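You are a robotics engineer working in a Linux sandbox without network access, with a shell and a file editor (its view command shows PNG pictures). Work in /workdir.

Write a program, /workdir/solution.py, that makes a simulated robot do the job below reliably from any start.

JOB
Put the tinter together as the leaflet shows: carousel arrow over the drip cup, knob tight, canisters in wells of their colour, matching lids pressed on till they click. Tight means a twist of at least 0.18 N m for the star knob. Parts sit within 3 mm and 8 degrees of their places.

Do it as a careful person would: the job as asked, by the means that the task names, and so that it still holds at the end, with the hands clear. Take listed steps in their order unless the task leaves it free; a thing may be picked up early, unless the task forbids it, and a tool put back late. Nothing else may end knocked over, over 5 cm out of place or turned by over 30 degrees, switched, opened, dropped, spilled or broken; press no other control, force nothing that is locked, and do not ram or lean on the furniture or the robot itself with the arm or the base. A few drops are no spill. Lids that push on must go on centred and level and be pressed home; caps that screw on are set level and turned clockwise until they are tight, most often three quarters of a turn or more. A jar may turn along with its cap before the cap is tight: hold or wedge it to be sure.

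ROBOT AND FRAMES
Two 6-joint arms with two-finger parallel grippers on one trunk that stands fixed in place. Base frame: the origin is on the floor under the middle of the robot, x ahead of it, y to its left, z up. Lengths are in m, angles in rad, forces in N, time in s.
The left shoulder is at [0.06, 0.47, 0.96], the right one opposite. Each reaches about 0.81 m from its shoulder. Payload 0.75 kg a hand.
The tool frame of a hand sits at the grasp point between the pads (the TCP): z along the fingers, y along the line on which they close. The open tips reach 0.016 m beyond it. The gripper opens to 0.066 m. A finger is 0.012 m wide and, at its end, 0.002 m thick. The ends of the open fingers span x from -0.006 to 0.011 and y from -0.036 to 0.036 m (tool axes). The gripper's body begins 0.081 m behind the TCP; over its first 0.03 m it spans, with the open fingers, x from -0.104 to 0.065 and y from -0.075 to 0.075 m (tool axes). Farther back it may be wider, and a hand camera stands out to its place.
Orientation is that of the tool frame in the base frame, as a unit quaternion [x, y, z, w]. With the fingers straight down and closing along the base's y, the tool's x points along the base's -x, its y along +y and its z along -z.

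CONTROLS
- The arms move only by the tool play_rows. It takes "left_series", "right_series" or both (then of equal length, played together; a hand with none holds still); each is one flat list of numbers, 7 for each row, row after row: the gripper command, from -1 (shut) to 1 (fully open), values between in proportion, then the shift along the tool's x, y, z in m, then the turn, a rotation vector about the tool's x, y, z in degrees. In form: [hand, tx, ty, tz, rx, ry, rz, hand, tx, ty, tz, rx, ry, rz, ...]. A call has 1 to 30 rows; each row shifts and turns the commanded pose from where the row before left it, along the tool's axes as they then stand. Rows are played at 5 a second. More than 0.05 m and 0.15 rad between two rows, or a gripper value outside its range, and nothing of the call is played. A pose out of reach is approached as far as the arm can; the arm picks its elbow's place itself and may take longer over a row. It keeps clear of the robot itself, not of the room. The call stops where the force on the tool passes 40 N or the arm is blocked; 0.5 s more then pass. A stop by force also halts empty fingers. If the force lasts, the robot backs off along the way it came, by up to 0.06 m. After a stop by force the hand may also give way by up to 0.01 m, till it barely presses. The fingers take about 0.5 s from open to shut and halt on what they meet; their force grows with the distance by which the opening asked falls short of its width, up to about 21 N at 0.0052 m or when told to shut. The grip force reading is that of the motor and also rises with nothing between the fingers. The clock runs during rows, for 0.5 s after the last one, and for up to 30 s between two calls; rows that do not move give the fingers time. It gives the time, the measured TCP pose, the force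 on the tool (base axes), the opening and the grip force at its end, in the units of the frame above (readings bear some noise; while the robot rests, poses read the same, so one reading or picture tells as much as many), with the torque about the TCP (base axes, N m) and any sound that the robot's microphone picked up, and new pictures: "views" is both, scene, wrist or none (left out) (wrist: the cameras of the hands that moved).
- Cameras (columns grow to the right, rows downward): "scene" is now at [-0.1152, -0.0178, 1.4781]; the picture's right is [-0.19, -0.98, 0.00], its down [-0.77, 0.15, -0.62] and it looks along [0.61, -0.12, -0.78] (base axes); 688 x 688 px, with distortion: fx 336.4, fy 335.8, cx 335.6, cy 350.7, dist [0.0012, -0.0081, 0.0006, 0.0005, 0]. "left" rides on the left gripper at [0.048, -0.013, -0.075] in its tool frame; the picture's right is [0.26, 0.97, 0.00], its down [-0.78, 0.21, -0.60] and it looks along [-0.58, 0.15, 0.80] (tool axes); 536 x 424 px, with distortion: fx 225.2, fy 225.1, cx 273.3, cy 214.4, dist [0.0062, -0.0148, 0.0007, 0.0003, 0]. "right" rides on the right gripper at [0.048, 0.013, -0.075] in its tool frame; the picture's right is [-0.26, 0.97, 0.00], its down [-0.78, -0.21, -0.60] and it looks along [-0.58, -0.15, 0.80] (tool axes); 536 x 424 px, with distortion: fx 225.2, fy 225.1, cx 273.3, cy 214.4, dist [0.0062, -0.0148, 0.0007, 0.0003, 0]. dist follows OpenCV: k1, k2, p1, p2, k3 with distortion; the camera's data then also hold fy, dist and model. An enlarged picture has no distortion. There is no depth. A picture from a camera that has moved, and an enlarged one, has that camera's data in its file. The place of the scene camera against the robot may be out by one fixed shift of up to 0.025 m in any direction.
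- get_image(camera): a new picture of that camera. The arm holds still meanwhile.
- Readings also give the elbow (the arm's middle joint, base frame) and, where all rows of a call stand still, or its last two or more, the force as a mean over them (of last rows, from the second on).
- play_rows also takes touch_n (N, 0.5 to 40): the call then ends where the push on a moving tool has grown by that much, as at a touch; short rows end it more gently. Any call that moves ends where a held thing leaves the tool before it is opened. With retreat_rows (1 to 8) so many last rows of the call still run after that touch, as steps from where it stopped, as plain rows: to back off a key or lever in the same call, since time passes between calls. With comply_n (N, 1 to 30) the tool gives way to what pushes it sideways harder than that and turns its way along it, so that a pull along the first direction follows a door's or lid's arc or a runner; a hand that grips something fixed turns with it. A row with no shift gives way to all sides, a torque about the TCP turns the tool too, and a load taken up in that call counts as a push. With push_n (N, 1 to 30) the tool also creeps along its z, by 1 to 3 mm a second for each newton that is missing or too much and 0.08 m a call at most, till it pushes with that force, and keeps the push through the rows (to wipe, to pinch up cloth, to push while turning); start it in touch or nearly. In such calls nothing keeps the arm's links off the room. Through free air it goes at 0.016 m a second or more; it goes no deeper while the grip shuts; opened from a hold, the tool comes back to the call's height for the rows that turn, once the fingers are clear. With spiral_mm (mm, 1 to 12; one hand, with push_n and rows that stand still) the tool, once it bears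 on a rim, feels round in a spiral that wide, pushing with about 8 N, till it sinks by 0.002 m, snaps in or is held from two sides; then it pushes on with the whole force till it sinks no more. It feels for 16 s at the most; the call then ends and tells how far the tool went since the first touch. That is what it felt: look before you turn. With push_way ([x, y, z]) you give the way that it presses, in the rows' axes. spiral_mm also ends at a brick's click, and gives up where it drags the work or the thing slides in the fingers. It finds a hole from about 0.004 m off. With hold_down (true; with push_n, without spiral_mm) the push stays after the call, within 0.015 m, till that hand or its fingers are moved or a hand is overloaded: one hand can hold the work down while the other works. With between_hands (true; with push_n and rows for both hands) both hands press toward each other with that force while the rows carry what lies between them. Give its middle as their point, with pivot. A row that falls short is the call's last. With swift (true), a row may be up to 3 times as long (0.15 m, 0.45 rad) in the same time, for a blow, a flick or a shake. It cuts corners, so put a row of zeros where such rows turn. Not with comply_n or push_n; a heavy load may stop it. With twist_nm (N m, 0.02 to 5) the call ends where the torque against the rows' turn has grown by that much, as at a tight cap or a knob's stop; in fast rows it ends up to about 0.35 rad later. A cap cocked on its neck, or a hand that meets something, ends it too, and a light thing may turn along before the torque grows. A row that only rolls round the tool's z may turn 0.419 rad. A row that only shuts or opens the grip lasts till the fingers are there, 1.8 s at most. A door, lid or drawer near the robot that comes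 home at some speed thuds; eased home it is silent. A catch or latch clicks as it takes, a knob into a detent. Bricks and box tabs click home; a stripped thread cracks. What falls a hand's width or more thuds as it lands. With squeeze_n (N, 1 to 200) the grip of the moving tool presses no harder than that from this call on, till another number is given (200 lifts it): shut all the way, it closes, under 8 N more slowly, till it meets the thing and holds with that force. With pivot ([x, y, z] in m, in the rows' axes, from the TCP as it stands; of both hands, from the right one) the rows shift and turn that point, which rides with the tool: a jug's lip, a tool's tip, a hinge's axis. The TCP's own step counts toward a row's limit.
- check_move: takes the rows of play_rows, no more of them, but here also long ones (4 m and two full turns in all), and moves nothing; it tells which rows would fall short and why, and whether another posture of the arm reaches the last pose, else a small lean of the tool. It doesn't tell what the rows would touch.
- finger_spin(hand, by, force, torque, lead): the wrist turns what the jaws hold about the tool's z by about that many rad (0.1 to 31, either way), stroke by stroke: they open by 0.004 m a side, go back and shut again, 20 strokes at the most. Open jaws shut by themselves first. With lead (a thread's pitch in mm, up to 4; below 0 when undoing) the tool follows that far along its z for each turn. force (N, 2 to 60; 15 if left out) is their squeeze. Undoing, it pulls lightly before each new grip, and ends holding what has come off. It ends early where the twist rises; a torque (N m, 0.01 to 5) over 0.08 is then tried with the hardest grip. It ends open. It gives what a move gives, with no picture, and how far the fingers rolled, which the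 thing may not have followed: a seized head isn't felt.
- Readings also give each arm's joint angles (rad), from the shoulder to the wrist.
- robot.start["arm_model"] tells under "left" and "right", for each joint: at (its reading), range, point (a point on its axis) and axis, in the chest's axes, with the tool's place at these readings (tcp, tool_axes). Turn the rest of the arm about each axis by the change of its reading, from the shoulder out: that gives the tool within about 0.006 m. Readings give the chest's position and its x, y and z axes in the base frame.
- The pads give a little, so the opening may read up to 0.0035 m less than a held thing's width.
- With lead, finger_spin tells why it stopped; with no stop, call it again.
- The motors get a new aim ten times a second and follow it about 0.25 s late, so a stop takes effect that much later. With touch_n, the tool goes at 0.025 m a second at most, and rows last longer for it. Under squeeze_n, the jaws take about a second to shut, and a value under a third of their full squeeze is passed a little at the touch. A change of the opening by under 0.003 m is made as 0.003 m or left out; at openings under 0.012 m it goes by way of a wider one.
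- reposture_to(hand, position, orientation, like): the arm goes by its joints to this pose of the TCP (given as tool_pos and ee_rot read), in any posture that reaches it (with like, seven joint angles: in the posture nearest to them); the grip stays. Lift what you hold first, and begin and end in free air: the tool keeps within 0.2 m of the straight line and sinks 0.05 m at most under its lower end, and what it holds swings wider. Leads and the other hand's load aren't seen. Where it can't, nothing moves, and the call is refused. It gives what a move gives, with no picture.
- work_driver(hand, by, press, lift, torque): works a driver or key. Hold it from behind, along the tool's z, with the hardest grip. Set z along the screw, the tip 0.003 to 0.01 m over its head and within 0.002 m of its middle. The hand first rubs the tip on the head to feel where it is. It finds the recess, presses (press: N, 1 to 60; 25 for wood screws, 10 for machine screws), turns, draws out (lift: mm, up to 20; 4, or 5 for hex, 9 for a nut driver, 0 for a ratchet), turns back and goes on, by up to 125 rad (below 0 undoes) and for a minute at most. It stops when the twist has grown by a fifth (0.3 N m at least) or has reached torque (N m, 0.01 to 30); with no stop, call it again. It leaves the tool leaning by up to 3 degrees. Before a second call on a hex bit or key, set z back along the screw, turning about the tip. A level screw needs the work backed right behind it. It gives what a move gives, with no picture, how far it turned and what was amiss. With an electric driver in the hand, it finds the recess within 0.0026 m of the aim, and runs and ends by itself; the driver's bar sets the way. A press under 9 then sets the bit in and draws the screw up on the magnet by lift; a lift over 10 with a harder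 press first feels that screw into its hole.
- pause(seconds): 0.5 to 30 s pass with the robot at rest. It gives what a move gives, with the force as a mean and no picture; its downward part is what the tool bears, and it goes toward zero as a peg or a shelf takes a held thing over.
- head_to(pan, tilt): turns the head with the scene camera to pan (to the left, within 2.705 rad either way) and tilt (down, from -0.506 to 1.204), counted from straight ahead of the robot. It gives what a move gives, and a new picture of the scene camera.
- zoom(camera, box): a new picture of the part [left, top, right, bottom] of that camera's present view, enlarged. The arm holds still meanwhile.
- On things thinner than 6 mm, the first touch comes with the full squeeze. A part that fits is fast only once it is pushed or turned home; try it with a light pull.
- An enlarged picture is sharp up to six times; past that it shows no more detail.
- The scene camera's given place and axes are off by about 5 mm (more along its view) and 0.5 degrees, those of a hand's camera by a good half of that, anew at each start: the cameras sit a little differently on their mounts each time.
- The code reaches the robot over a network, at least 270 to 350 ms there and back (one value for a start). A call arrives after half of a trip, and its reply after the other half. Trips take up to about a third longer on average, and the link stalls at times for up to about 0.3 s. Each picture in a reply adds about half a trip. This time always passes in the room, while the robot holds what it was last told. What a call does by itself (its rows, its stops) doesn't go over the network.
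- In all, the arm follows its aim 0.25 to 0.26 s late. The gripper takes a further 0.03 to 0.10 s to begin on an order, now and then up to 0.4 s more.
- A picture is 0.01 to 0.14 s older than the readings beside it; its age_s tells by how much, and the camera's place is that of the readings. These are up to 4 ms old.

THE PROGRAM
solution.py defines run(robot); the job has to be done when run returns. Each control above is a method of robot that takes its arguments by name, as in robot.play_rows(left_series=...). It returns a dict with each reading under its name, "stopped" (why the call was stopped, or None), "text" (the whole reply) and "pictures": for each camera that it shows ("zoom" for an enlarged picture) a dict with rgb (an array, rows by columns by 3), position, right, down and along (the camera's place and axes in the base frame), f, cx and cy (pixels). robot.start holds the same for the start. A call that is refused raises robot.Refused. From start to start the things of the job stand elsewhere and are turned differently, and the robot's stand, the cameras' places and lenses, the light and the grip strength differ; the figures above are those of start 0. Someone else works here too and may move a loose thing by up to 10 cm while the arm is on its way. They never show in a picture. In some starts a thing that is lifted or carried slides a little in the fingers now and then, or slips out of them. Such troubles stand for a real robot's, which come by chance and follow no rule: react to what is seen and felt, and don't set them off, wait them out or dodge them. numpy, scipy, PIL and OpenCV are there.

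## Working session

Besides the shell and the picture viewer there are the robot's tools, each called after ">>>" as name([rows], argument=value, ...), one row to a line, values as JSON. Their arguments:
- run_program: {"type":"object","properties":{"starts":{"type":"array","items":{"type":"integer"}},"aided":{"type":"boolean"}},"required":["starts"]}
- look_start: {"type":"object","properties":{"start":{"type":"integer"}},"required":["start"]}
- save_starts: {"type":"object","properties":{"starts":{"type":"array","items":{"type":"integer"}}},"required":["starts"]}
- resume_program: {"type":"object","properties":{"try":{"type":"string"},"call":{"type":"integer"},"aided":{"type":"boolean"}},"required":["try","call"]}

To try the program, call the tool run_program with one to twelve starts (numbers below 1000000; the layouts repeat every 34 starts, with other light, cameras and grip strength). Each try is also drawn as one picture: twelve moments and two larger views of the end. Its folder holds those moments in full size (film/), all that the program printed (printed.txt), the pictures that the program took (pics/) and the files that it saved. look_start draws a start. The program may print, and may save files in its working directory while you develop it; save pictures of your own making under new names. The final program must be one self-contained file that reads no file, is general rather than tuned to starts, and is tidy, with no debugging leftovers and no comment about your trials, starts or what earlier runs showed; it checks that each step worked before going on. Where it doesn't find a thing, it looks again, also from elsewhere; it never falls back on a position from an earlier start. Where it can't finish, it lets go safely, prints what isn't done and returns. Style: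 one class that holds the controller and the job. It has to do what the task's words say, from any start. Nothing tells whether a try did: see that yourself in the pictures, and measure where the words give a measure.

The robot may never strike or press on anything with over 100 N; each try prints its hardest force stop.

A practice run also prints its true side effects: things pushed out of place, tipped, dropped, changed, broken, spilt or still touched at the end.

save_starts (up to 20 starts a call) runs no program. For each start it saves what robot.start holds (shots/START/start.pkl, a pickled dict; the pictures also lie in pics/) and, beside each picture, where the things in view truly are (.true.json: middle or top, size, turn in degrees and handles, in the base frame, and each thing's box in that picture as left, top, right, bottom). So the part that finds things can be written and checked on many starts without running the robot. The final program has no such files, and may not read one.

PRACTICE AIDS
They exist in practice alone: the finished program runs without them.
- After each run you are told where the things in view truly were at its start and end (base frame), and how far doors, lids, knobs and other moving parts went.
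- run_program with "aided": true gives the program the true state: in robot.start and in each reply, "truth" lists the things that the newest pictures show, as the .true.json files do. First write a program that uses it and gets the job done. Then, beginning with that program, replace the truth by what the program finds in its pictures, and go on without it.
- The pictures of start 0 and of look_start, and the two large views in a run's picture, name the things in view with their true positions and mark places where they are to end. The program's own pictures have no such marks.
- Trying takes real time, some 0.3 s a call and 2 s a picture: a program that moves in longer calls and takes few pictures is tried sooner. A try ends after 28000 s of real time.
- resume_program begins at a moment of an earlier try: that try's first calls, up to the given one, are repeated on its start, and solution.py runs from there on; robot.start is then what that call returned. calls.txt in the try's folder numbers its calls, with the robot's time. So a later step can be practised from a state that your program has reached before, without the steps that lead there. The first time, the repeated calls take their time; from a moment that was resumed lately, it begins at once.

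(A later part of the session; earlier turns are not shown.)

```bash
cd /workdir && cat src/g_robot.py
```

```text
# ---------------------------------------------------------------- the robot and its job

class Assembler:
    """Drives both arms, keeps the map of the table and works through the leaflet."""

    def __init__(self, robot):
        self.robot, self.things, self.arms = robot, [], []
        self.scene_error, self.last_seen, self.doubted = np.eye(4), {}, []
        self.sounds, self.twists, self.postures, self.shunned = '', [], [], []
        start = robot.start
        for name, side in (('left', 1), ('right', -1)):
            mount = inverse(self.read_tool(start, name)) @ view_of(start['pictures'][name]).given
            self.arms.append(Record(
                name=name, link=linkage(start['arm_model'][name], np.array(start['chest position'])),
                rest=pose([0.34, 0.48 * side, 1.08], leaning(-50 * DEG * side, 45 * DEG)), parked=False,
                given_mount=mount, mount=mount,
                error=np.zeros(18), doubt=FIRST_DOUBT, bias=np.zeros(6), aim=None, jaws=1.0, held=None, grip=None))
        self.note(start)
        for arm in self.arms:
            self.reset_aim(arm)

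    # ---- moving

    @staticmethod
    def read_tool(reply, name):
        return pose(reply[name + '_tool_pos'], Rotation.from_quat(reply[name + '_ee_rot']).as_matrix())

    def note(self, reply):
        """Takes the readings of a reply."""
        for arm in self.arms:
            rough = np.delete(reply[arm.name + '_joint angles'], 2)
            arm.joints = nearest(joints_for(arm.link, self.read_tool(reply, arm.name)) or [rough], rough)
            arm.width = reply[arm.name + '_gripper_width']
            self.follow(arm)
        return reply

    @staticmethod
    def follow(arm):
        arm.tool = true_tool(arm, arm.joints)
        if arm.held:
            arm.held.pose = arm.tool @ arm.grip

    @staticmethod
    def aim_for(arm, q, way, push=0.0):
        """The joints to command so that the arm, moving this way and pushing down so hard, comes to rest at q."""
        give, friction = give_and_friction(arm.link, q, (arm.held.handling.weight if arm.held else 0) - push)
        return q - give + friction * np.clip(way / 2e-3, -1, 1) + arm.bias

    def reset_aim(self, arm):
        """Takes the commanded pose to be the one that holds the arm where it is."""
        arm.aim = forward(arm.link, self.aim_for(arm, arm.joints, np.zeros(6)))[0]

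    @staticmethod
    def rows_to(arm, joints):
        """Rows that take the commanded pose to that of these joints."""
        start, goal, rows = arm.aim, forward(arm.link, joints)[0], []
        step = step_between(start, goal)
        count = int(max(np.linalg.norm(step[:3]) / 0.045, np.linalg.norm(step[3:]) / 0.145)) + 1
        for share in np.arange(1, count + 1) / count:
            change = inverse(arm.aim) @ nudged(start, step * share)
            rows.append([arm.jaws, *change[:3, 3], *rotation_vector(change) / DEG])
            arm.aim = nudged(start, step * share)
        return rows

    def moved(self, arm, reply):
        """Takes the reply to a move, and notices if the part has left the fingers."""
        self.note(reply)
        arm.parked = False
        self.sounds += reply.get('heard') or ''
        if reply['stopped']:
            self.say('STOP', reply['stopped'])  # dev
            self.reset_aim(arm)
        if arm.held and ('left the tool' in (reply['stopped'] or '') or arm.width < arm.held.handling.width - 6 * MM):
            raise RuntimeError(f'the {self.lose(arm).name} slipped out of the fingers')
        return reply

    def lose(self, arm):
        """The hand's part has fallen: from right over a seat most likely onto that, otherwise anywhere. Returns it."""
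        part, seat, arm.held = arm.held, arm.seat, None
        if seat.host and np.linalg.norm((part.pose - pose_of(seat))[:2, 3]) < 0.01:
            part.seat = seat_on(seat.host, part.name, wayside=True)
            settle(part, pose_of(seat))
        else:
            self.forget(part)
        return part

    def play(self, arm, rows, **options):
        for first in range(0, len(rows), 30):
            series = [float(value) for row in rows[first:first + 30] for value in row]
            reply = self.moved(arm, self.robot.play_rows(**{arm.name + '_series': series}, **options))
            if reply['stopped']:
                break
        return reply

    def glide(self, arm, *goals, pace=0.02, push=0.0, free=True, **options):
        """Moves the tool through the goals on straight lines, by pace for each row. In free air it learns from the miss."""
        tool, q, rows = arm.tool, arm.joints, []
        for goal in goals:
            step = step_between(tool, goal)
            count = int(max(np.linalg.norm(step[:3]) / pace, np.linalg.norm(step[3:]) / 0.125)) + 1
            for share in np.arange(1, count + 1) / count:
                before, q = q, nearest(readings_for(arm, nudged(tool, step * share)), q)
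                rows += self.rows_to(arm, self.aim_for(arm, q, (q - before) * count, push))
            tool = goal
        reply = self.play(arm, rows + [[arm.jaws, 0, 0, 0, 0, 0, 0]], **options)
        self.trace('glide', arm, q, (q - before) * count, free, goal)  # dev
        if free:
            if reply['stopped']:
                raise RuntimeError(f'the {arm.name} arm was stopped: {reply["stopped"]}')
            arm.bias = arm.bias + 0.3 * np.clip(q - arm.joints, -0.01, 0.01)
        return reply

    def press(self, arm, tool, force):
        """Bears down with this force at the tool pose and lets up again, all in one call so that no sound is missed."""
        q = nearest(readings_for(arm, tool), arm.joints)
        pushes = force * np.array([0.2, 0.4, 0.55, 0.7, 0.8, 0.9, 1, 1, 1, 1, 0.6, 0.3, 0])
        self.play(arm, [row for push in pushes for row in self.rows_to(arm, self.aim_for(arm, q, np.zeros(6), push))])
        self.say('  pressed', force, self.sounds, step_between(tool, arm.tool) * 1e3)  # dev

    def set_jaws(self, arm, width, **options):
        arm.jaws = float(np.clip((width + 0.3 * MM) / (33 * MM) - 1, -1, 1)) if width else -1.0
        return self.play(arm, [[arm.jaws, 0, 0, 0, 0, 0, 0]], **options)

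    def swing(self, arm, q):
        """Goes to q on a straight line of the joints; by rows where the robot finds no way by itself."""
        def lag():
            return np.linalg.norm(true_tool(arm, q)[:3, 3] - arm.tool[:3, 3])

        aim = self.aim_for(arm, q, q - arm.joints)
        tool = forward(arm.link, aim)[0]
        try:
            reply = self.robot.reposture_to(hand=arm.name, position=tool[:3, 3].tolist(), like=np.insert(aim, 2, 0).tolist(),
                                            orientation=Rotation.from_matrix(tool[:3, :3]).as_quat().tolist())
            arm.aim = tool
            self.moved(arm, reply)
        except self.robot.Refused:
            self.say('refused', arm.joints * 10, q * 10)  # dev
            path = np.linspace(arm.joints, q, int(np.abs(q - arm.joints).max() / 0.1) + 2)[1:]
            reply = self.play(arm, [row for stop in path for row in self.rows_to(arm, self.aim_for(arm, stop, q - arm.joints))])
        if not reply['stopped'] and lag() > 0.03:
            reply = self.moved(arm, self.robot.pause(seconds=2))
        if reply['stopped'] or lag() > 0.03:
            raise RuntimeError(f'the {arm.name} arm was held up: {reply["stopped"]}')

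    def room_at(self, arm, q):
        """The least gap between the arm, with what it holds, and anything else."""
        points = hand_points(arm, q, arm.width)
        if arm.held:
            points = np.vstack([points, rim_points(arm.held, true_tool(arm, q) @ arm.grip)])
        return gaps_to([thing for thing in self.things if thing is not arm.held], points).min()

    @staticmethod
    def raised(arm, q, height):
        """Joints with the tool this much higher: straight up where the arm reaches, else by lifting its shoulder."""
        for lift in np.linspace(0, height / 0.6, 5):
            tool = true_tool(arm, q - lift * np.eye(6)[1])
            postures = readings_for(arm, pose(true_tool(arm, q)[:3, 3] + height * UP, tool[:3, :3]))
            if postures and awkwardness(arm.link, nearest(postures, q)) < np.inf and np.abs(nearest(postures, q) - q).max() < 1:
                return nearest(postures, q)
        return q - height / 0.6 * np.eye(6)[1]

    def travel(self, arm, goal):
        """Goes to the joints of the goal in short swings, by way of raised places where that is needed to keep well clear."""
        start = arm.joints
        ends = [(true_tool(arm, q), self.room_at(arm, q)) for q in (start, goal)]

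        def clear(q, margin):
            steps = [(step_between(end, true_tool(arm, q)), room) for end, room in ends]
            wanted = min(0.75 * room - MM + 0.25 * max(np.linalg.norm(step[:2]) + 0.1 * np.linalg.norm(step[3:]) - 0.025, 0)
                         for step, room in steps)
            return self.room_at(arm, q) > min(wanted, margin)

        def divided(stops, pitch):
            return [q for a, b in zip(stops, stops[1:]) for q in np.linspace(a, b, int(np.abs(b - a).max() / pitch) + 2)[1:]]

        heights = sorted(product((0, 0.04, 0.08, 0.13, 0.2, 0.3), repeat=2), key=lambda pair: sum(pair) + max(pair))
        for (margin, shares), (first, last) in product(((0.048, [1]), (0.025, [0.3, 0.6, 1])), heights):
            up, down = ([self.raised(arm, q, height * share) for share in shares if height]
                        for q, height in ((start, first), (goal, last)))
            stops = [start, *up, *down[::-1], goal]
            if all(clear(q, margin) for q in divided(stops, 0.03)):
                self.say('  travel', margin, first, last)  # dev
                for q in divided(stops, 1.4):
                    self.swing(arm, q)
                return
        raise RuntimeError(f'the {arm.name} arm has no free way')

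    def other(self, arm):
        return self.arms[arm is self.arms[0]]

    def park(self, arm):
        if not arm.parked:
            self.travel(arm, min(readings_for(arm, arm.rest), key=lambda q: abs(q[3])))
            arm.parked = True

    # ---- seeing

    def picture(self, camera, box=None):
        if box is None:
            return view_of(self.robot.get_image(camera=camera)['pictures'][camera])
        return view_of(self.robot.zoom(camera=camera, box=[float(edge) for edge in box])['pictures']['zoom'])

    def table_view(self):
        """The table as the scene camera shows it, in three enlargements."""
        wide = view_of(self.robot.start['pictures']['scene'])
        half, size = 0.36 * wide.focal[0], np.array(wide.blind.shape[::-1])
        middles = np.clip(project(wide, wide.given, [(0.5, y, 0.78) for y in (-0.05, 0.3, -0.4)]), half, size - half)
        return panorama([self.picture('scene', [*middle - half, *middle + half]) for middle in middles])

    def named(self, name):
        return [thing for thing in self.things if thing.name == name]

    def forget(self, thing):
        """Takes a thing off the map, together with what sat on it."""
        for other in [other for other in self.things if other.seat and other.seat.host is thing]:
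            self.forget(other)
        self.things = [other for other in self.things if other is not thing]
        self.last_seen[thing.name] = thing.pose[:3, 3]

    def doubt(self, thing):
        """Takes a sighting off the map; only a hand's camera can bring it back."""
        self.doubted.append(thing)
        self.forget(thing)

    def seek(self, view, camera, names, doubted=()):
        """Adds the missing things of these names that the view shows, standing or fallen, except for doubted sightings."""
        for name in names:
            missing = STOCK[name] - len(self.named(name))
            found = search(view, camera, self.things, name, missing) if missing else []
            sure = best_apart([thing for thing in found if thing.score > 0.4 or name not in self.last_seen], self.things, missing)
            if len(sure) < missing:
                found += search_fallen(view, camera, self.things + sure, name, missing - len(sure))
            if name in self.last_seen and missing:  # dev
                self.say('  seek', name, *[(round(t.score, 2), np.round(t.pose[:3, 3], 3).tolist(), round(t.pose[2, 2], 1)) for t in sorted(found, key=lambda t: -t.score)[:4]])  # dev
            self.things += [thing for thing in best_apart(found, self.things, missing)
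                            if not any(np.allclose(thing.pose[:3, 2:], other.pose[:3, 2:], atol=[0.2, 0.004]) for other in doubted)]

    def map_afresh(self, view, camera):
        """Finds everything, and from that the camera's true pose."""
        for names in (('carousel', 'base'), STOCK):
            self.seek(view, camera, names)
            spreads = dict.fromkeys(range(len(self.things)), spread(20, 20, 0, 0, 0, 5))
            camera, _ = fit([view], camera, spread(0, 0, 15, .5, .5, 0), self.things, spreads, (5, 4, 3, 2))
        return camera

    def check_map(self, view, camera):
        """Forgets what is no longer in its place; returns the camera's true pose."""
        spreads = {index: play_of(thing) for index, thing in enumerate(self.things)}
        camera, _ = fit([view], camera, spread(1, 1, 1, .1, .1, .1), self.things, spreads, (3, 2))
        scores = [thing.support * colour_support(view, camera, self.things, index) for index, thing in enumerate(self.things)]
        for thing, score in list(zip(self.things, scores)):
            self.say('  survey', thing.name, int(thing.seen), thing.support, score, bool(thing.seat))  # dev
            thing.excused, thing.missed = thing.excused or thing.missed, False
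            if is_watched(thing) and score < (0.02 if thing.seat else 0.12) and thing.seen > 12:
                self.forget(thing)
        return camera

    def survey(self):
        """Maps the table with both arms out of the way: keeps what is still in its place and seeks the rest."""
        for arm in self.arms:
            self.park(arm)
        view = self.table_view()
        camera = self.scene_error @ view.given
        balance(view, camera)
        camera = self.check_map(view, camera) if self.things else self.map_afresh(view, camera)
        self.scene_error = camera @ inverse(view.given)
        self.seek(view, camera, STOCK, self.doubted)
        places = [plunger.pose[:2, 3] for plunger in self.named('plunger') if stands(plunger.pose)]
        if len(places) > 1 and not self.named('rack'):
            along = np.linalg.svd(places - np.mean(places, 0))[2][0]
            self.things.append(body('rack', upright([*np.mean(places, 0), TABLE_Z], np.arctan2(along[1], along[0]) + np.pi / 2)))
        self.shown('survey', view, camera)  # dev

    def scout(self, name):
        """Looks for a missing thing with the hands' cameras: from over its last place first, then over the rest of the table."""
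        last = self.last_seen.get(name, np.array([0.5, 0, TABLE_Z]))
        spots = table_spots(0.22, (0.3, 0.8), (-0.55, 0.5))
        for spot in [last, *sorted(spots, key=lambda other: np.linalg.norm(other - last))]:
            aloft = body('cup', pose([*spot[:2], TABLE_Z + 0.2]))
            ways = [(way, arm) for arm in self.arms for way in grasps_at(arm, aloft, aloft.pose, 0, self.things, LEANS[3:])]
            if ways:
                way, arm = min(ways, key=lambda option: option[0][0])
                self.park(self.other(arm))
                self.travel(arm, way[3:])
                self.set_jaws(arm, 66 * MM)
                view, camera = self.look(arm)
                balance(view, camera)
                self.seek(view, camera, [name])
                self.shown('scout', view, camera)  # dev
                if len(self.named(name)) == STOCK[name]:
                    return

    def find_camera(self, arm):
        """Finds how the hand's camera sits, and then where the arm truly is."""
        view = self.picture(arm.name)
        mount, support = find_mount(view, arm.mount, arm.width)
        self.say('mount', arm.name, step_between(arm.mount, mount) * 1e3, support)  # dev
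        arm.mount = mount
        self.look(arm)

    def look(self, arm, unsure=None):
        """Corrects the arm, the things in view and the held part's place in the fingers from the hand's camera.

        The height and tilt of the unsure part are measured too. Returns the view and the camera's pose."""
        view = self.picture(arm.name)
        mask_fingers(view, arm.mount, arm.width)
        arm.joints = nearest(joints_for(arm.link, view.given @ inverse(arm.given_mount)) or [arm.joints], arm.joints)
        self.follow(arm)
        before = arm.tool @ arm.mount  # dev
        if not (arm.held and arm.held.handling.blinding):
            self.find_arm(arm, view, unsure)
        camera = arm.tool @ arm.mount
        old = arm.held and arm.held.pose  # dev
        if arm.held:
            self.find_held(arm, view, camera)
        self.looked(arm, [view], before, camera, step_between(old, arm.held.pose) if arm.held else 0)  # dev
        return view, camera

    def find_arm(self, arm, view, unsure):
        """Fits the map to the view, learns the arm's errors from that and marks the parts that fail to show."""
        camera = arm.tool @ arm.mount
        arm.doubt = arm.doubt + DRIFT
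        slopes = np.transpose([step_between(camera, true_tool(arm, arm.joints, arm.error + change) @ arm.mount)
                               for change in 1e-5 * np.eye(18)]) / 1e-5
        doubt = np.linalg.cholesky(slopes @ arm.doubt @ slopes.T)
        spreads = {index: UNSURE if thing is unsure else play_of(thing) for index, thing in enumerate(self.things)
                   if thing is not arm.held and thing.kind != 'leaflet'}
        if np.linalg.norm(doubt[:3]) > 2 * MM:
            edges = visible_edges(view, camera, self.things, spreads)
            camera = nudged(camera, -rough_step(view, camera, edges, camera[:3, 3], doubt))
            if arm.held:
                arm.held.pose = camera @ inverse(arm.mount) @ arm.grip
        camera, covariance = fit([view], camera, doubt, self.things, spreads, (7, 4, 2, 2))
        calibrate(arm, slopes, camera, covariance)
        self.follow(arm)
        for thing in self.things:
            thing.missed |= is_watched(thing) and thing is not arm.held and not thing.excused and thing.seen > 30 and thing.support < 0.05

    def find_held(self, arm, view, camera):
        """Measures how the part sits in the fingers; if it isn't seen where it was, it is sought farther down."""
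        part, start, trials = arm.held, arm.held.pose, []
        axes = np.column_stack([np.cross(arm.tool[:3, 1], start[:3, 2]), arm.tool[:3, 1], start[:3, 2]])
        slide = spread(1.5, .4, 1, .3, 1, 2, axes, -part.handling.height * start[:3, 2])
        for drop in np.array([0, 3, 6, 9, 13, 18]) * MM:
            part.pose = shifted(start, -drop * UP)
            fit([view], camera, FIXED, self.things, {self.things.index(part): slide}, (7, 4, 2, 2))
            trials.append((part.support - 0.2 * (drop > 0), part.pose))
            if trials[0][0] > 0.5 or part.seen < 9:
                break
        part.pose = max(trials, key=lambda trial: trial[0])[1]
        arm.grip = inverse(arm.tool) @ part.pose
```

```bash
cd /workdir && sed -n 1,270p src/h_job.py
```

```text
    # ---- planning

    def grasps(self, *setting):
        """As grasps_at; postures like those that have just led to a mishap cost more."""
        ways = grasps_at(*setting)
        for q in self.shunned:
            ways[:, 0] += 1.5 * np.exp(-np.sum((ways[:, 3:] - q) ** 2, 1) / 0.3)
        return ways

    def places_for(self, part, seat, leans=None):
        """For each arm, the ways to hold the part at the seat."""
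        frame = pose_of(seat)
        obstacles = [thing for thing in self.things if thing is not part] + [body(part.name, frame)]
        if leans is None:
            leans = LEANS if stands(part.pose) else ANY_LEAN if lies(frame) else EITHER_LEAN
        return {arm.name: self.grasps(arm, part, frame, seat.depth + HOVER, obstacles, leans) for arm in self.arms}

    def takes(self, parts):
        """For each arm and part, the ways to take it."""
        return [(arm, part, self.grasps(arm, part, part.pose, LIFT, self.things, LEANS if stands(part.pose) else ANY_LEAN))
                for arm in self.arms for part in parts]

    def free_spots(self, part, radius, near=WAYSIDE):
        """Yields places on the table with this much room for the part, the nearest first."""
        base = self.named('base')[0]
        spots = table_spots(0.02, (0.3, 0.7), base.pose[1, 3] + np.array([-0.52, 0.53]))
        others, chosen = [thing for thing in self.things if thing is not part], []
        if part.kind != 'carousel':
            others += finished_top(base)[:1]
        for spot in spots[np.argsort(np.linalg.norm(spots[:, :2] - near, axis=1))]:
            if all(np.linalg.norm(spot - other) > 0.05 for other in chosen):
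                if np.delete(gaps_to(others, np.array([[*spot + z * UP, radius] for z in (0.005, 0.07)])), -2).min() >= 0:
                    chosen.append(spot)
                    yield spot

    def waysides(self, part):
        """Seats where the part can stand for a while; a plunger stands only in a barrel."""
        if part.kind == 'plunger':
            taken = [other.seat.host for other in self.named('plunger') if other.seat]
            return [seat_on(host, 'plunger', wayside=True) for host in self.things if host.kind == 'canister' and host not in taken]
        return [seat_at(upright(spot)) for spot in islice(self.free_spots(part, footprint(part) + 0.02), 5)]

    @staticmethod
    def moves(takes, puts, seat, extra=0.0):
        """The best move to the seat for each of the takes that has one."""
        pairs = [best_pair(ways, puts[arm.name], part.handling.period) for arm, part, ways in takes]
        return [Record(cost=cost + extra, take=take, put=put, arm=arm, part=part, seat=seat)
                for (cost, take, put), (arm, part, _) in zip(pairs, takes) if cost + extra < np.inf]

    def plan(self, parts, seat):
        """Moves toward the seat for one of these like parts; by way of a wayside if no one grasp serves well."""
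        takes = self.takes(parts)
        if not any(len(ways) for _, _, ways in takes):
            return []
        part, period = parts[0], parts[0].handling.period
        puts = self.places_for(part, seat)
        ends = {name: ways[ways[:, 1] >= 0] for name, ways in puts.items()}
        moves = self.moves(takes, ends, seat)
        if cheapest(moves).cost > 9:
            for wayside in self.waysides(part):
                stops = self.places_for(part, wayside)
                ends = {name: np.vstack([ways, stops[name]]) for name, ways in ends.items()}
                for turn in HEADINGS if period else [0]:
                    turned = {name: ways - turn * np.eye(9)[2] for name, ways in stops.items()}
                    onward = min(best_pair(turned[name], puts[name], period)[0] for name in puts)
                    stop = Record(**{**vars(wayside), 'local': spun(wayside.local, turn)})
                    moves += self.moves(takes, turned, stop, 3 + (onward if stands(part.pose) else min(onward, 8)))
        if cheapest(moves).cost > 25 and not stands(part.pose):
            moves += self.plan_laying(part, takes, ends)
        return moves

    def plan_laying(self, part, takes, ends):
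        """Moves that lay a fallen part down elsewhere, turned so that it can be stood up from there in one of these ways."""
        moves, rest = [], FALLEN[part.kind][0]
        rest = spun(rest, roll_of(part.pose) - roll_of(rest))
        for spot, yaw in product(islice(self.free_spots(part, part.shape.reach + 0.03, (0.4, 0)), 2), HEADINGS[::3]):
            stop = seat_at(upright(spot, yaw) @ rest)
            onward = min(best_pair(ways, ends[name], None)[0] for name, ways in self.places_for(part, stop, STEEP_LEANS).items())
            if onward < 14:
                moves += self.moves(takes, self.places_for(part, stop), stop, 20 + 2 * onward)
        return moves

    def plan_aside(self, part, near=WAYSIDE):
        """Moves that stand a part out of the way, as near to this place as there is room."""
        takes = self.takes([part])
        stops = (seat_at(upright(spot)) for room in (0.045, 0.025) for spot in self.free_spots(part, footprint(part) + room, near))
        return list(islice((move for stop in stops for move in self.moves(takes, self.places_for(part, stop), stop)), 5))

    def plan_room(self, hemmed):
        """Moves that take away the nearest loose neighbour of a part that no hand can get at."""
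        def gap(part):
            return np.linalg.norm(part.pose[:2, 3] - carry(hemmed.pose, hemmed.shape.middle)[:2])

        neighbours = [part for part in self.things if is_loose(part) and stands(part.pose) and gap(part) < 0.15
                      and part.kind != 'plunger' and part is not hemmed]
        return next(filter(None, map(self.plan_aside, sorted(neighbours, key=gap))), [])

    def plan_shove(self, part):
        """The arm, its posture and the ends of a stroke that pushes the part toward open table within easy reach."""
        others, middle = [thing for thing in self.things if thing is not part], self.named('base')[0].pose[1, 3]

        def inland(points):
            return min(TABLE_HALF_WIDTH - np.abs(points[:, 1] - middle).max(), 0.12)

        def remoteness(frame):
            places = carry(frame, [part.shape.middle, HANDLING[part.kind].height * UP])
            reach = np.min([np.linalg.norm((places - arm.link.shoulder)[:, :2], axis=1) for arm in self.arms], 0)
            crowding = [np.maximum(0.05 - np.delete(gaps_to(others, np.array([[*place, 0.05]])), -2), 0) for place in places]
            return np.sum(np.maximum(reach - 0.48, 0) ** 3) / 0.04 + (np.sum(np.square(crowding)) + (0.12 - inland(places)) ** 2) / 0.1

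        def room(frame):
            points = rim_points(part, frame)
            return np.r_[np.minimum(gaps_to(others, points), 8 * MM), inland(points)]

        options, now = [], remoteness(part.pose)
        for start, end, frame in sorted(shoves(part), key=lambda stroke: remoteness(stroke[2])):
            if len(options) > 3 or remoteness(frame) > now - 0.01:
                break
            swept = np.c_[np.linspace(start, end, 8), np.full(8, 8 * MM)]
            if np.all(room(frame) > room(part.pose) - MM) and gaps_to(others, swept)[:-2].min() > 0:
                for arm in self.arms:
                    ways = self.grasps(arm, EMPTY_HAND, pose(start), LIFT, self.things, SHOVING_LEANS)
                    if len(ways):
                        cost, way, _ = best_pair(ways, grasps_at(arm, EMPTY_HAND, pose(end), LIFT, others, SHOVING_LEANS), 2 * np.pi)
                        options += [(cost + 100 * remoteness(frame), arm, way, start, end)] * int(cost < np.inf)
        return min(options, key=lambda option: option[0])[1:] if options else None

    def plan_strokes(self, knob):
        """The arm, the first grasp and the angle of the best stroke for turning the knob."""
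        options = []
        for arm in self.arms:
            ways = self.grasps(arm, knob, knob.pose, LIFT, self.things, np.r_[-LEANS[2:], LEANS[2:]])
            for way in ways:
                last, cost = way, way[0]
                for angle in HEADINGS[1:13]:
                    onward = ways[(ways[:, 1] == way[1]) & (np.abs(wrapped(ways[:, 2] - way[2] + angle)) < DEG)
                                  & (np.abs(ways[:, 3:] - last[3:]).max(1) < 0.45)]
                    if not len(onward):
                        break
                    last, cost = onward[0], max(cost, onward[0, 0])
                    options.append((cost + 8 / angle, arm, way, angle))
        if not options:
            raise RuntimeError('no hand can turn the knob')
        return min(options, key=lambda option: option[0])[1:]

    def in_the_way(self):
        """A loose part that the finished carousel would hit or leave out of reach, if there is one."""
        top = finished_top(self.named('base')[0])
        for part in self.things:
            gap = np.linalg.norm(part.pose[:2, 3] - top[0].pose[:2, 3]) - footprint(top[0]) - footprint(part)
            if is_loose(part) and part.kind not in ('carousel', 'plunger') and gap < 0.06:
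                costs = [grasps_at(arm, part, part.pose, LIFT, self.things + top)[:, 0].min(initial=99) for arm in self.arms]
                if gap < 0.012 or min(costs) > 3:
                    return part
        return None

    # ---- taking and putting

    def expect_order(self):
        for thing in self.things:
            if thing.missed:
                raise RuntimeError(f'the {thing.name} seems to have been moved')

    def confirm(self, part, view, camera):
        """Makes sure that a loose part is as the map has it, seeking it close by if it fits the view badly."""
        others, before = [thing for thing in self.things if thing is not part], part.pose
        if part.kind == 'lid' and not lies(part.pose) and other_side_shows(view, camera, part) > 0.5:
            settle(part, turned_over(part))
            raise RuntimeError(f'the {part.name} lies the other way up')
        if part.seen > 8 and part.support < 0.6 and stands(part.pose):
            trial = refitted(view, camera, others, part)
            self.say('  refit', part.name, part.support, trial.support, step_between(part.pose, trial.pose) * 1e3)  # dev
            if trial.support > max(part.support + 0.1, 0.45):
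                part.pose, part.support = trial.pose, trial.support
        if part.seen > 8 and part.support < 0.25:
            self.doubt(part)
            raise RuntimeError(f'the {part.name} is not where it was')
        if part.kind == 'canister' and abs(turn := best_turn(view, camera, others, part, trust=10)) > SMALL_TURN:
            part.pose = spun(part.pose, turn)
        if np.linalg.norm(step_between(before, part.pose)[3:]) > SMALL_TURN:
            raise RuntimeError(f'the {part.name} is turned another way')

    def approach(self, arm, part, tool, like, opening):
        """Brings the open hand down to the part, to the pose that tool() gives, looking on the way."""
        self.postures.append(like)
        self.park(self.other(arm))
        self.travel(arm, nearest(readings_for(arm, shifted(tool(), LIFT * UP)), like))
        self.set_jaws(arm, opening)
        for heights in ([0.022], [0.008, 0]):
            view, camera = self.look(arm)
            if is_loose(part) and shows(part):
                self.confirm(part, view, camera)
            self.expect_order()
            self.glide(arm, *(shifted(tool(), height * UP) for height in heights), pace=0.012)

    def way_out(self, part):
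        """The shift that draws a part on the table out from under the rim of the fitted carousel."""
        disc = self.fitted('carousel', 'base')
        if disc is None or part.seat:
            return np.zeros(3)
        inmost = min((rim_points(part, part.pose) - disc.pose[:, 3])[:, :2], key=np.linalg.norm)
        return np.r_[inmost, 0] * max((footprint(disc) + 0.012) / np.linalg.norm(inmost) - 1, 0)

    def take(self, arm, part, way):
        """Grips the part and lifts it."""
        data = part.handling

        def grasp():
            tool = part.pose @ grasp_on(part, *way[1:3])
            tips = carry(tool, [FINGER[k] * MM + [0, side * data.opening / 2, 0] for k in (0, 1) for side in (1, -1)])
            floor = part.pose[2, 3] + 2.5 * MM if part.seat else TABLE_Z
            return shifted(tool, max(floor - tips[:, 2].min(), 0) * UP)

        self.approach(arm, part, grasp, way[3:], data.opening)
        self.set_jaws(arm, 0, squeeze_n=200)
        self.say('  width %.1f' % (arm.width * 1e3), 'miss', step_between(grasp(), arm.tool) * 1e3, int(part.seen), part.support)  # dev
        if arm.width < data.width - 5 * MM:
            self.forget(part)
        if abs(arm.width - data.width) > 5 * MM:
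            raise RuntimeError(f'the fingers missed the {part.name}')
        grip = inverse(arm.tool) @ part.pose
        arm.held, arm.grip = part, shifted(grip, [0, -carry(grip, data.height * UP)[1], 0])
        home = part.seat or seat_at(part.pose, RACK_DEPTH * (part.kind == 'plunger' and stands(part.pose)))
        lifts = np.outer([0.01, max(LIFT, home.depth + HOVER)], UP) + self.way_out(part)
        arm.home, arm.seat, part.seat, self.sounds = (home, 0, way[3:]), home, None, ''
        self.look(arm)
        self.glide(arm, *(shifted(arm.tool, lift) for lift in lifts), pace=0.012)
        self.look(arm)

    def put(self, arm, seat, turn, like):
        """Brings the held part to the seat, lowers it in stage by stage and lets go."""
        part, arm.seat = arm.held, seat

        def frame():
            return spun(pose_of(seat), turn)

        def over(height, aside=0.0):
            return shifted(frame(), height * UP + aside) @ inverse(arm.grip)

        def offset():
            return part.pose[:3, 3] - frame()[:3, 3]

        self.postures.append(like)
        self.travel(arm, nearest(readings_for(arm, over(seat.depth + HOVER)), like))
        self.look(arm)
        if seat is not arm.home[0]:
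            self.expect_order()
        self.glide(arm, over(seat.depth + 8 * MM), pace=8 * MM)
        self.look(arm)
        entered = all(self.enter(arm, mouth, over, offset) for mouth in seat.mouths)
        for push in (3, 6) if entered else ():
            self.glide(arm, over(min(offset()[2], 8 * MM)), over(0), pace=6 * MM, free=False, push=push)
            self.look(arm)
            self.say('  seen', step_between(frame(), part.pose) * 1e3)  # dev
            if offset()[2] < 2.5 * MM:
                break
        if not entered or offset()[2] > 12 * MM:
            self.glide(arm, over(seat.depth + HOVER), pace=0.012, free=False)
            raise RuntimeError(f'the {part.name} does not go into its place')
        self.let_go(arm, seat, frame())

    def enter(self, arm, mouth, over, offset):
        """Lowers the held part through a mouth; tells if it went in. Where it catches, it is lifted and aimed at the
        likeliest place that is left, allowing for how far off the arm tends to land and for the way a rim has tipped it."""
        spots = np.mgrid[-14:15, -14:15, 0:1].reshape(3, -1).T * 0.25 * MM
        belief, aside, misses = np.exp(-np.linalg.norm(spots, axis=1) / (0.6 * MM)), np.zeros(3), []
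        for attempt in range(16):
            if attempt or offset()[2] > mouth + 12 * MM:
                self.glide(arm, over(mouth + 6 * MM, aside), pace=8 * MM, free=False)
```

```bash
cd /workdir && sed -n 271,520p src/h_job.py
```

```text
                self.look(arm)
            self.say('  above', mouth * 1e3, offset() * 1e3, aside * 1e3)  # dev
            grip = arm.grip
            if self.glide(arm, over(mouth + 2 * MM, aside), over(mouth - 6 * MM, aside), pace=3 * MM, free=False)['stopped']:
                break
            self.look(arm)
            self.say('  PECK', arm.held.name, mouth * 1e3, attempt, offset() * 1e3)  # dev
            if offset()[2] < max(mouth - 3 * MM, mouth / 2) + min(0.3 * attempt, 1.2) * MM:
                return True
            landed, tipped = offset() * [1, 1, 0], arm.tool[:3, :3] @ (arm.grip - grip)[:3, 3]
            misses.append(landed - aside)
            belief *= 1 - 0.85 * np.exp(-np.sum((spots - landed) ** 2, 1) / (0.7 * MM) ** 2)
            belief *= 1 + 0.7 * np.tanh((spots - landed) @ tipped / (0.7 * MM) ** 2)
            aside = spots[belief.argmax()] - np.sum(misses, 0) / (len(misses) + 0.5)
        return False

    def let_go(self, arm, seat, frame):
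        """Opens the hand, lifts it clear and checks that the part has stayed."""
        part = arm.held
        self.glide(arm, arm.tool, free=False)
        arm.held, part.seat = None, seat if seat.host else None
        settle(part, frame)
        self.set_jaws(arm, part.handling.opening)
        self.glide(arm, shifted(arm.tool, 0.01 * UP), shifted(arm.tool, LIFT * UP), pace=0.012)
        self.look(arm, part)
        miss, part.pose = step_between(frame, part.pose), frame
        self.say('  left', miss * 1e3, int(part.seen), part.support)  # dev
        if seat.host and shows(part):
            if part.seen > 8 and (part.support < 0.25 or miss[2] > 4.5 * MM):
                part.pose, part.seat = nudged(frame, miss), seat_on(seat.host, part.name, wayside=True)
                raise RuntimeError(f'the {part.name} does not sit in its place')
            part.pose = nudged(frame, miss * [1, 1, 0, 0, 0, 1])

    def shove(self, part, arm, way, start, end):
        """Pushes the part along the table with the shut fingertips and maps the table anew."""
        lay = part.pose

        def tool(place):
            slip = (carry(part.pose @ inverse(lay), start) - start) * [1, 1, 0]
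            return pose(place + slip) @ grasp_on(EMPTY_HAND, *way[1:3])

        self.say('shove', part.name, arm.name, way[:3] / [1, DEG, DEG], start * 1e3, end * 1e3)  # dev
        self.approach(arm, part, lambda: tool(start), way[3:], 0)
        self.glide(arm, tool(end), pace=8 * MM, free=False)
        self.forget(part)
        self.glide(arm, tool(0.8 * end + 0.2 * start), tool(0.8 * end + 0.2 * start + LIFT * UP), pace=0.012)
        self.survey()

    def rehearse(self, move):
        """Looks at the seat with the empty hand, from where it will later hold a part that hides the seat."""
        arm, seat = move.arm, move.seat

        def over(height):
            return shifted(pose_of(seat) @ grasp_on(move.part, *move.put[1:3]), height * UP)

        self.postures.append(move.put[3:])
        self.park(self.other(arm))
        self.travel(arm, nearest(readings_for(arm, over(seat.depth + HOVER)), move.put[3:]))
        self.set_jaws(arm, 66 * MM)
        for height in (seat.depth, seat.mouths[1]):
            self.look(arm)
            self.glide(arm, over(height))
        self.look(arm)

    def make(self, move):
        self.say(move.part.name, move.arm.name, 'lean/heading', move.take[1:3] / DEG, move.put[2] / DEG, 'cost', move.take[0], move.put[0], move.seat.local[:3, 2:].T * [[1], [1e3]] if move.seat.wayside else 'final')  # dev
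        if move.part.handling.blinding and move.seat.host:
            self.rehearse(move)
            sighting = move.arm.error, move.seat.host.pose
            self.take(move.arm, move.part, move.take)
            move.arm.error, move.seat.host.pose = sighting
            self.follow(move.arm)
        else:
            self.take(move.arm, move.part, move.take)
        self.put(move.arm, move.seat, move.put[2] - move.take[2], move.put[3:])

    # ---- fastening

    def tighten(self, knob):
        """Turns the knob clockwise, stroke by stroke, till the pads slip on it at well over the twist that is asked."""
        arm, way, angle = self.plan_strokes(knob)
        self.say('strokes', arm.name, way[1:3] / DEG, angle / DEG, way[0], way[3:])  # dev
        axes, spacer, twists = knob.pose[:3, :3], self.named('spacer')[0], self.twists

        def grasp(turn=0.0):
            return pose(knob.pose[:3, 3], axes) @ grasp_on(knob, way[1], way[2] - turn)

        def gap():
            return knob.pose[2, 3] - spacer.pose[2, 3] - 2 * spacer.shape.half[2]

        self.approach(arm, knob, grasp, way[3:], knob.handling.opening)
        turns = np.linspace(0, angle, int(angle / 0.12) + 2)
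        for _ in range(int(20 * np.pi / angle)):
            self.set_jaws(arm, 0, squeeze_n=25)
            if abs(arm.width - knob.handling.width) > 5 * MM:
                raise RuntimeError('the fingers missed the knob')
            reply = self.glide(arm, *map(grasp, turns[1:]), free=False, push=1)
            twists.append(reply[arm.name + '_wrist_torque'][2])
            self.say('stroke', len(twists), arm.width * 1e3, reply[arm.name + '_grasp_force'], step_between(grasp(angle), arm.tool) * 1e3, 'T', np.array(reply[arm.name + '_wrist_torque']) * 100, self.heard(reply))  # dev
            knob.pose = shifted(knob.pose, -min(angle / (2 * np.pi) * KNOB_PITCH, gap()) * UP)
            self.set_jaws(arm, 40 * MM)
            self.glide(arm, *map(grasp, turns[-2::-1]))
            if len(twists) > 4 and min(twists[-2:]) > np.median(twists) + 0.2:
                break
        else:
            raise RuntimeError('the knob does not get tight')
        self.glide(arm, shifted(arm.tool, 0.01 * UP), shifted(arm.tool, LIFT * UP), pace=0.012)
        self.say('  gap', gap() * 1e3)  # dev
        knob.pose, knob.fast = shifted(knob.pose, -gap() * UP), True

    def press_home(self, lid):
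        """Presses the lid with a fingertip on each side of the stirrer, harder each time, till it is heard to snap."""
        ways = [(way[0] + np.abs(way[3:] - arm.joints).sum(), arm, way) for arm, _, ways in self.takes([lid]) for way in ways]
        if not ways:
            raise RuntimeError(f'no hand can press the {lid.name}')
        _, arm, way = min(ways, key=lambda option: option[0])
        axes = lid.pose[:3, :3] @ leaning(way[2], way[1])

        def tips(height):
            return pose(lid.pose[:3, 3] + (2 * lid.shape.half[2] + height) * UP - axes @ FINGERTIP, axes)

        self.approach(arm, lid, lambda: tips(5 * MM), way[3:], 20 * MM)
        for force in (25, 34, 44, 56, 70, 85):
            self.press(arm, tips(0), force)
            lid.fast = 'snap' in self.sounds or 'click' in self.sounds
            if lid.fast:
                break
        self.glide(arm, tips(10 * MM), tips(LIFT), pace=0.012)
        if not lid.fast:
            lid.seat = seat_on(lid.seat.host, lid.name, wayside=True)
            raise RuntimeError(f'the {lid.name} does not click')
        lid.pose = shifted(lid.pose, -LID_SNAP * UP)

    # ---- the job

    def fitted(self, name, host):
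        """The part of this name that sits on the host, if there is one."""
        return next((part for part in self.named(name) if not is_loose(part) and part.seat.host.name == host), None)

    def done(self, name, host):
        part = self.fitted(name, host)
        if name == 'knob' and part and self.cfg.get('loose'):  # dev
            return True  # dev
        return part is not None and (part.fast or part.kind not in ('knob', 'lid'))

    def advance(self, name, host):
        """Makes one move toward having a part of this name fitted to the host."""
        if part := self.fitted(name, host):
            return (self.tighten if name == 'knob' else self.press_home)(part)
        parts = [part for part in self.named(name) if is_loose(part)]
        if not parts or not self.named(host):
            raise RuntimeError(f'the {host if parts else name} is not to be seen')
        seat = seat_on(self.named(host)[0], name)
        parts = [part for part in parts if part.seat and part.seat.host is seat.host] or parts
        moves = self.plan([part for part in parts if stands(part.pose)], seat)
        for part, grip in product(parts, [HANDLING[parts[0].kind]] + [MID_SHAFT] * (name == 'stirrer')):
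            if not moves and not stands(part.pose):
                part.handling = grip
                moves = self.plan([part], seat)
        if name == 'carousel' and moves and not cheapest(moves).seat.wayside and (part := self.in_the_way()):
            moves = self.plan_aside(part, part.pose[:2, 3]) or moves
        for part in parts if not moves else ():
            if stands(part.pose) and (moves := self.plan_room(part)):
                break
            if stroke := self.plan_shove(part):
                return self.shove(part, *stroke)
        moves = moves or self.plan_room(parts[0])
        if not moves:
            if name in self.last_seen:
                self.doubt(min(parts, key=lambda part: part.score))
            raise RuntimeError(f'no hand can bring the {name} to its place')
        return self.make(cheapest(moves))

    def withdraw(self, arm):
        """After a mishap: puts back what the hand holds, or failing that sets it down where it is, and lifts the hand clear."""
        if arm.held:
            try:
                self.put(arm, *arm.home)
            except RuntimeError as mishap:
                print(f'While putting it back: {mishap}.')
                self.say('MISHAP', 'in withdrawing', mishap)  # dev
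        if arm.held:
            with suppress(RuntimeError):
                for _ in range(8):
                    self.glide(arm, shifted(arm.tool, -max(self.room_at(arm, arm.joints), 0) * UP), free=False)
        if arm.held:
            self.lose(arm)
        if not arm.parked:
            self.set_jaws(arm, arm.width + 16 * MM)
            self.swing(arm, self.raised(arm, arm.joints, LIFT))

    def work_through(self, step):
        """Fits the parts of one step of the leaflet. After a mishap it maps the table anew and goes on with the next."""
        self.doubted, self.shunned, trouble, mishaps, searches = [], [], False, 0, 0
        for _ in range(14 + 6 * len(step)):
            if mishaps > 8 + 2 * len(step):
                break
            try:
                if trouble:
                    for arm in self.arms:
                        self.withdraw(arm)
                    self.survey()
                trouble, left = False, self.undone([step])
                self.checkpoint(0)  # dev
                if not left:
                    return
                name, host = left[mishaps % len(left)]
                for needed in (host, name):
                    if len(self.named(needed)) < STOCK[needed] and searches < 3:
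                        self.scout(needed)
                        searches += len(self.named(needed)) < STOCK[needed]
                self.advance(name, host)
            except RuntimeError as mishap:
                print(f'Trouble: {mishap}.')
                self.say('MISHAP', mishap)  # dev
                self.shunned += self.postures[-1:]
                trouble, mishaps = True, mishaps + 1
        raise RuntimeError(f'the {step[0][0].split()[-1]} step could not be finished')

    def prepare(self):
        self.survey()
        for arm in self.arms:
            self.find_camera(arm)

    def undone(self, steps=STEPS):
        return [(name, host) for step in steps for name, host in step if not self.done(name, host)]

    def assemble(self):
        """Works through the leaflet, checks the result with the hands clear and makes good what has come undone."""
        try:
            self.prepare()
            for _ in range(3):
                for step in STEPS:
                    self.work_through(step)
                self.survey()
                if not self.undone():
                    print('The tinter is assembled.')
                    return
        except (RuntimeError, self.robot.Refused) as trouble:
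            print(f'Giving up: {trouble}.')
        for arm in self.arms:
            with suppress(RuntimeError, self.robot.Refused):
                self.withdraw(arm)
                self.park(arm)
        print('Not done:', ', '.join(f'{name} on the {host}' for name, host in self.undone()))


def run(robot):
    Assembler(robot).assemble()
```

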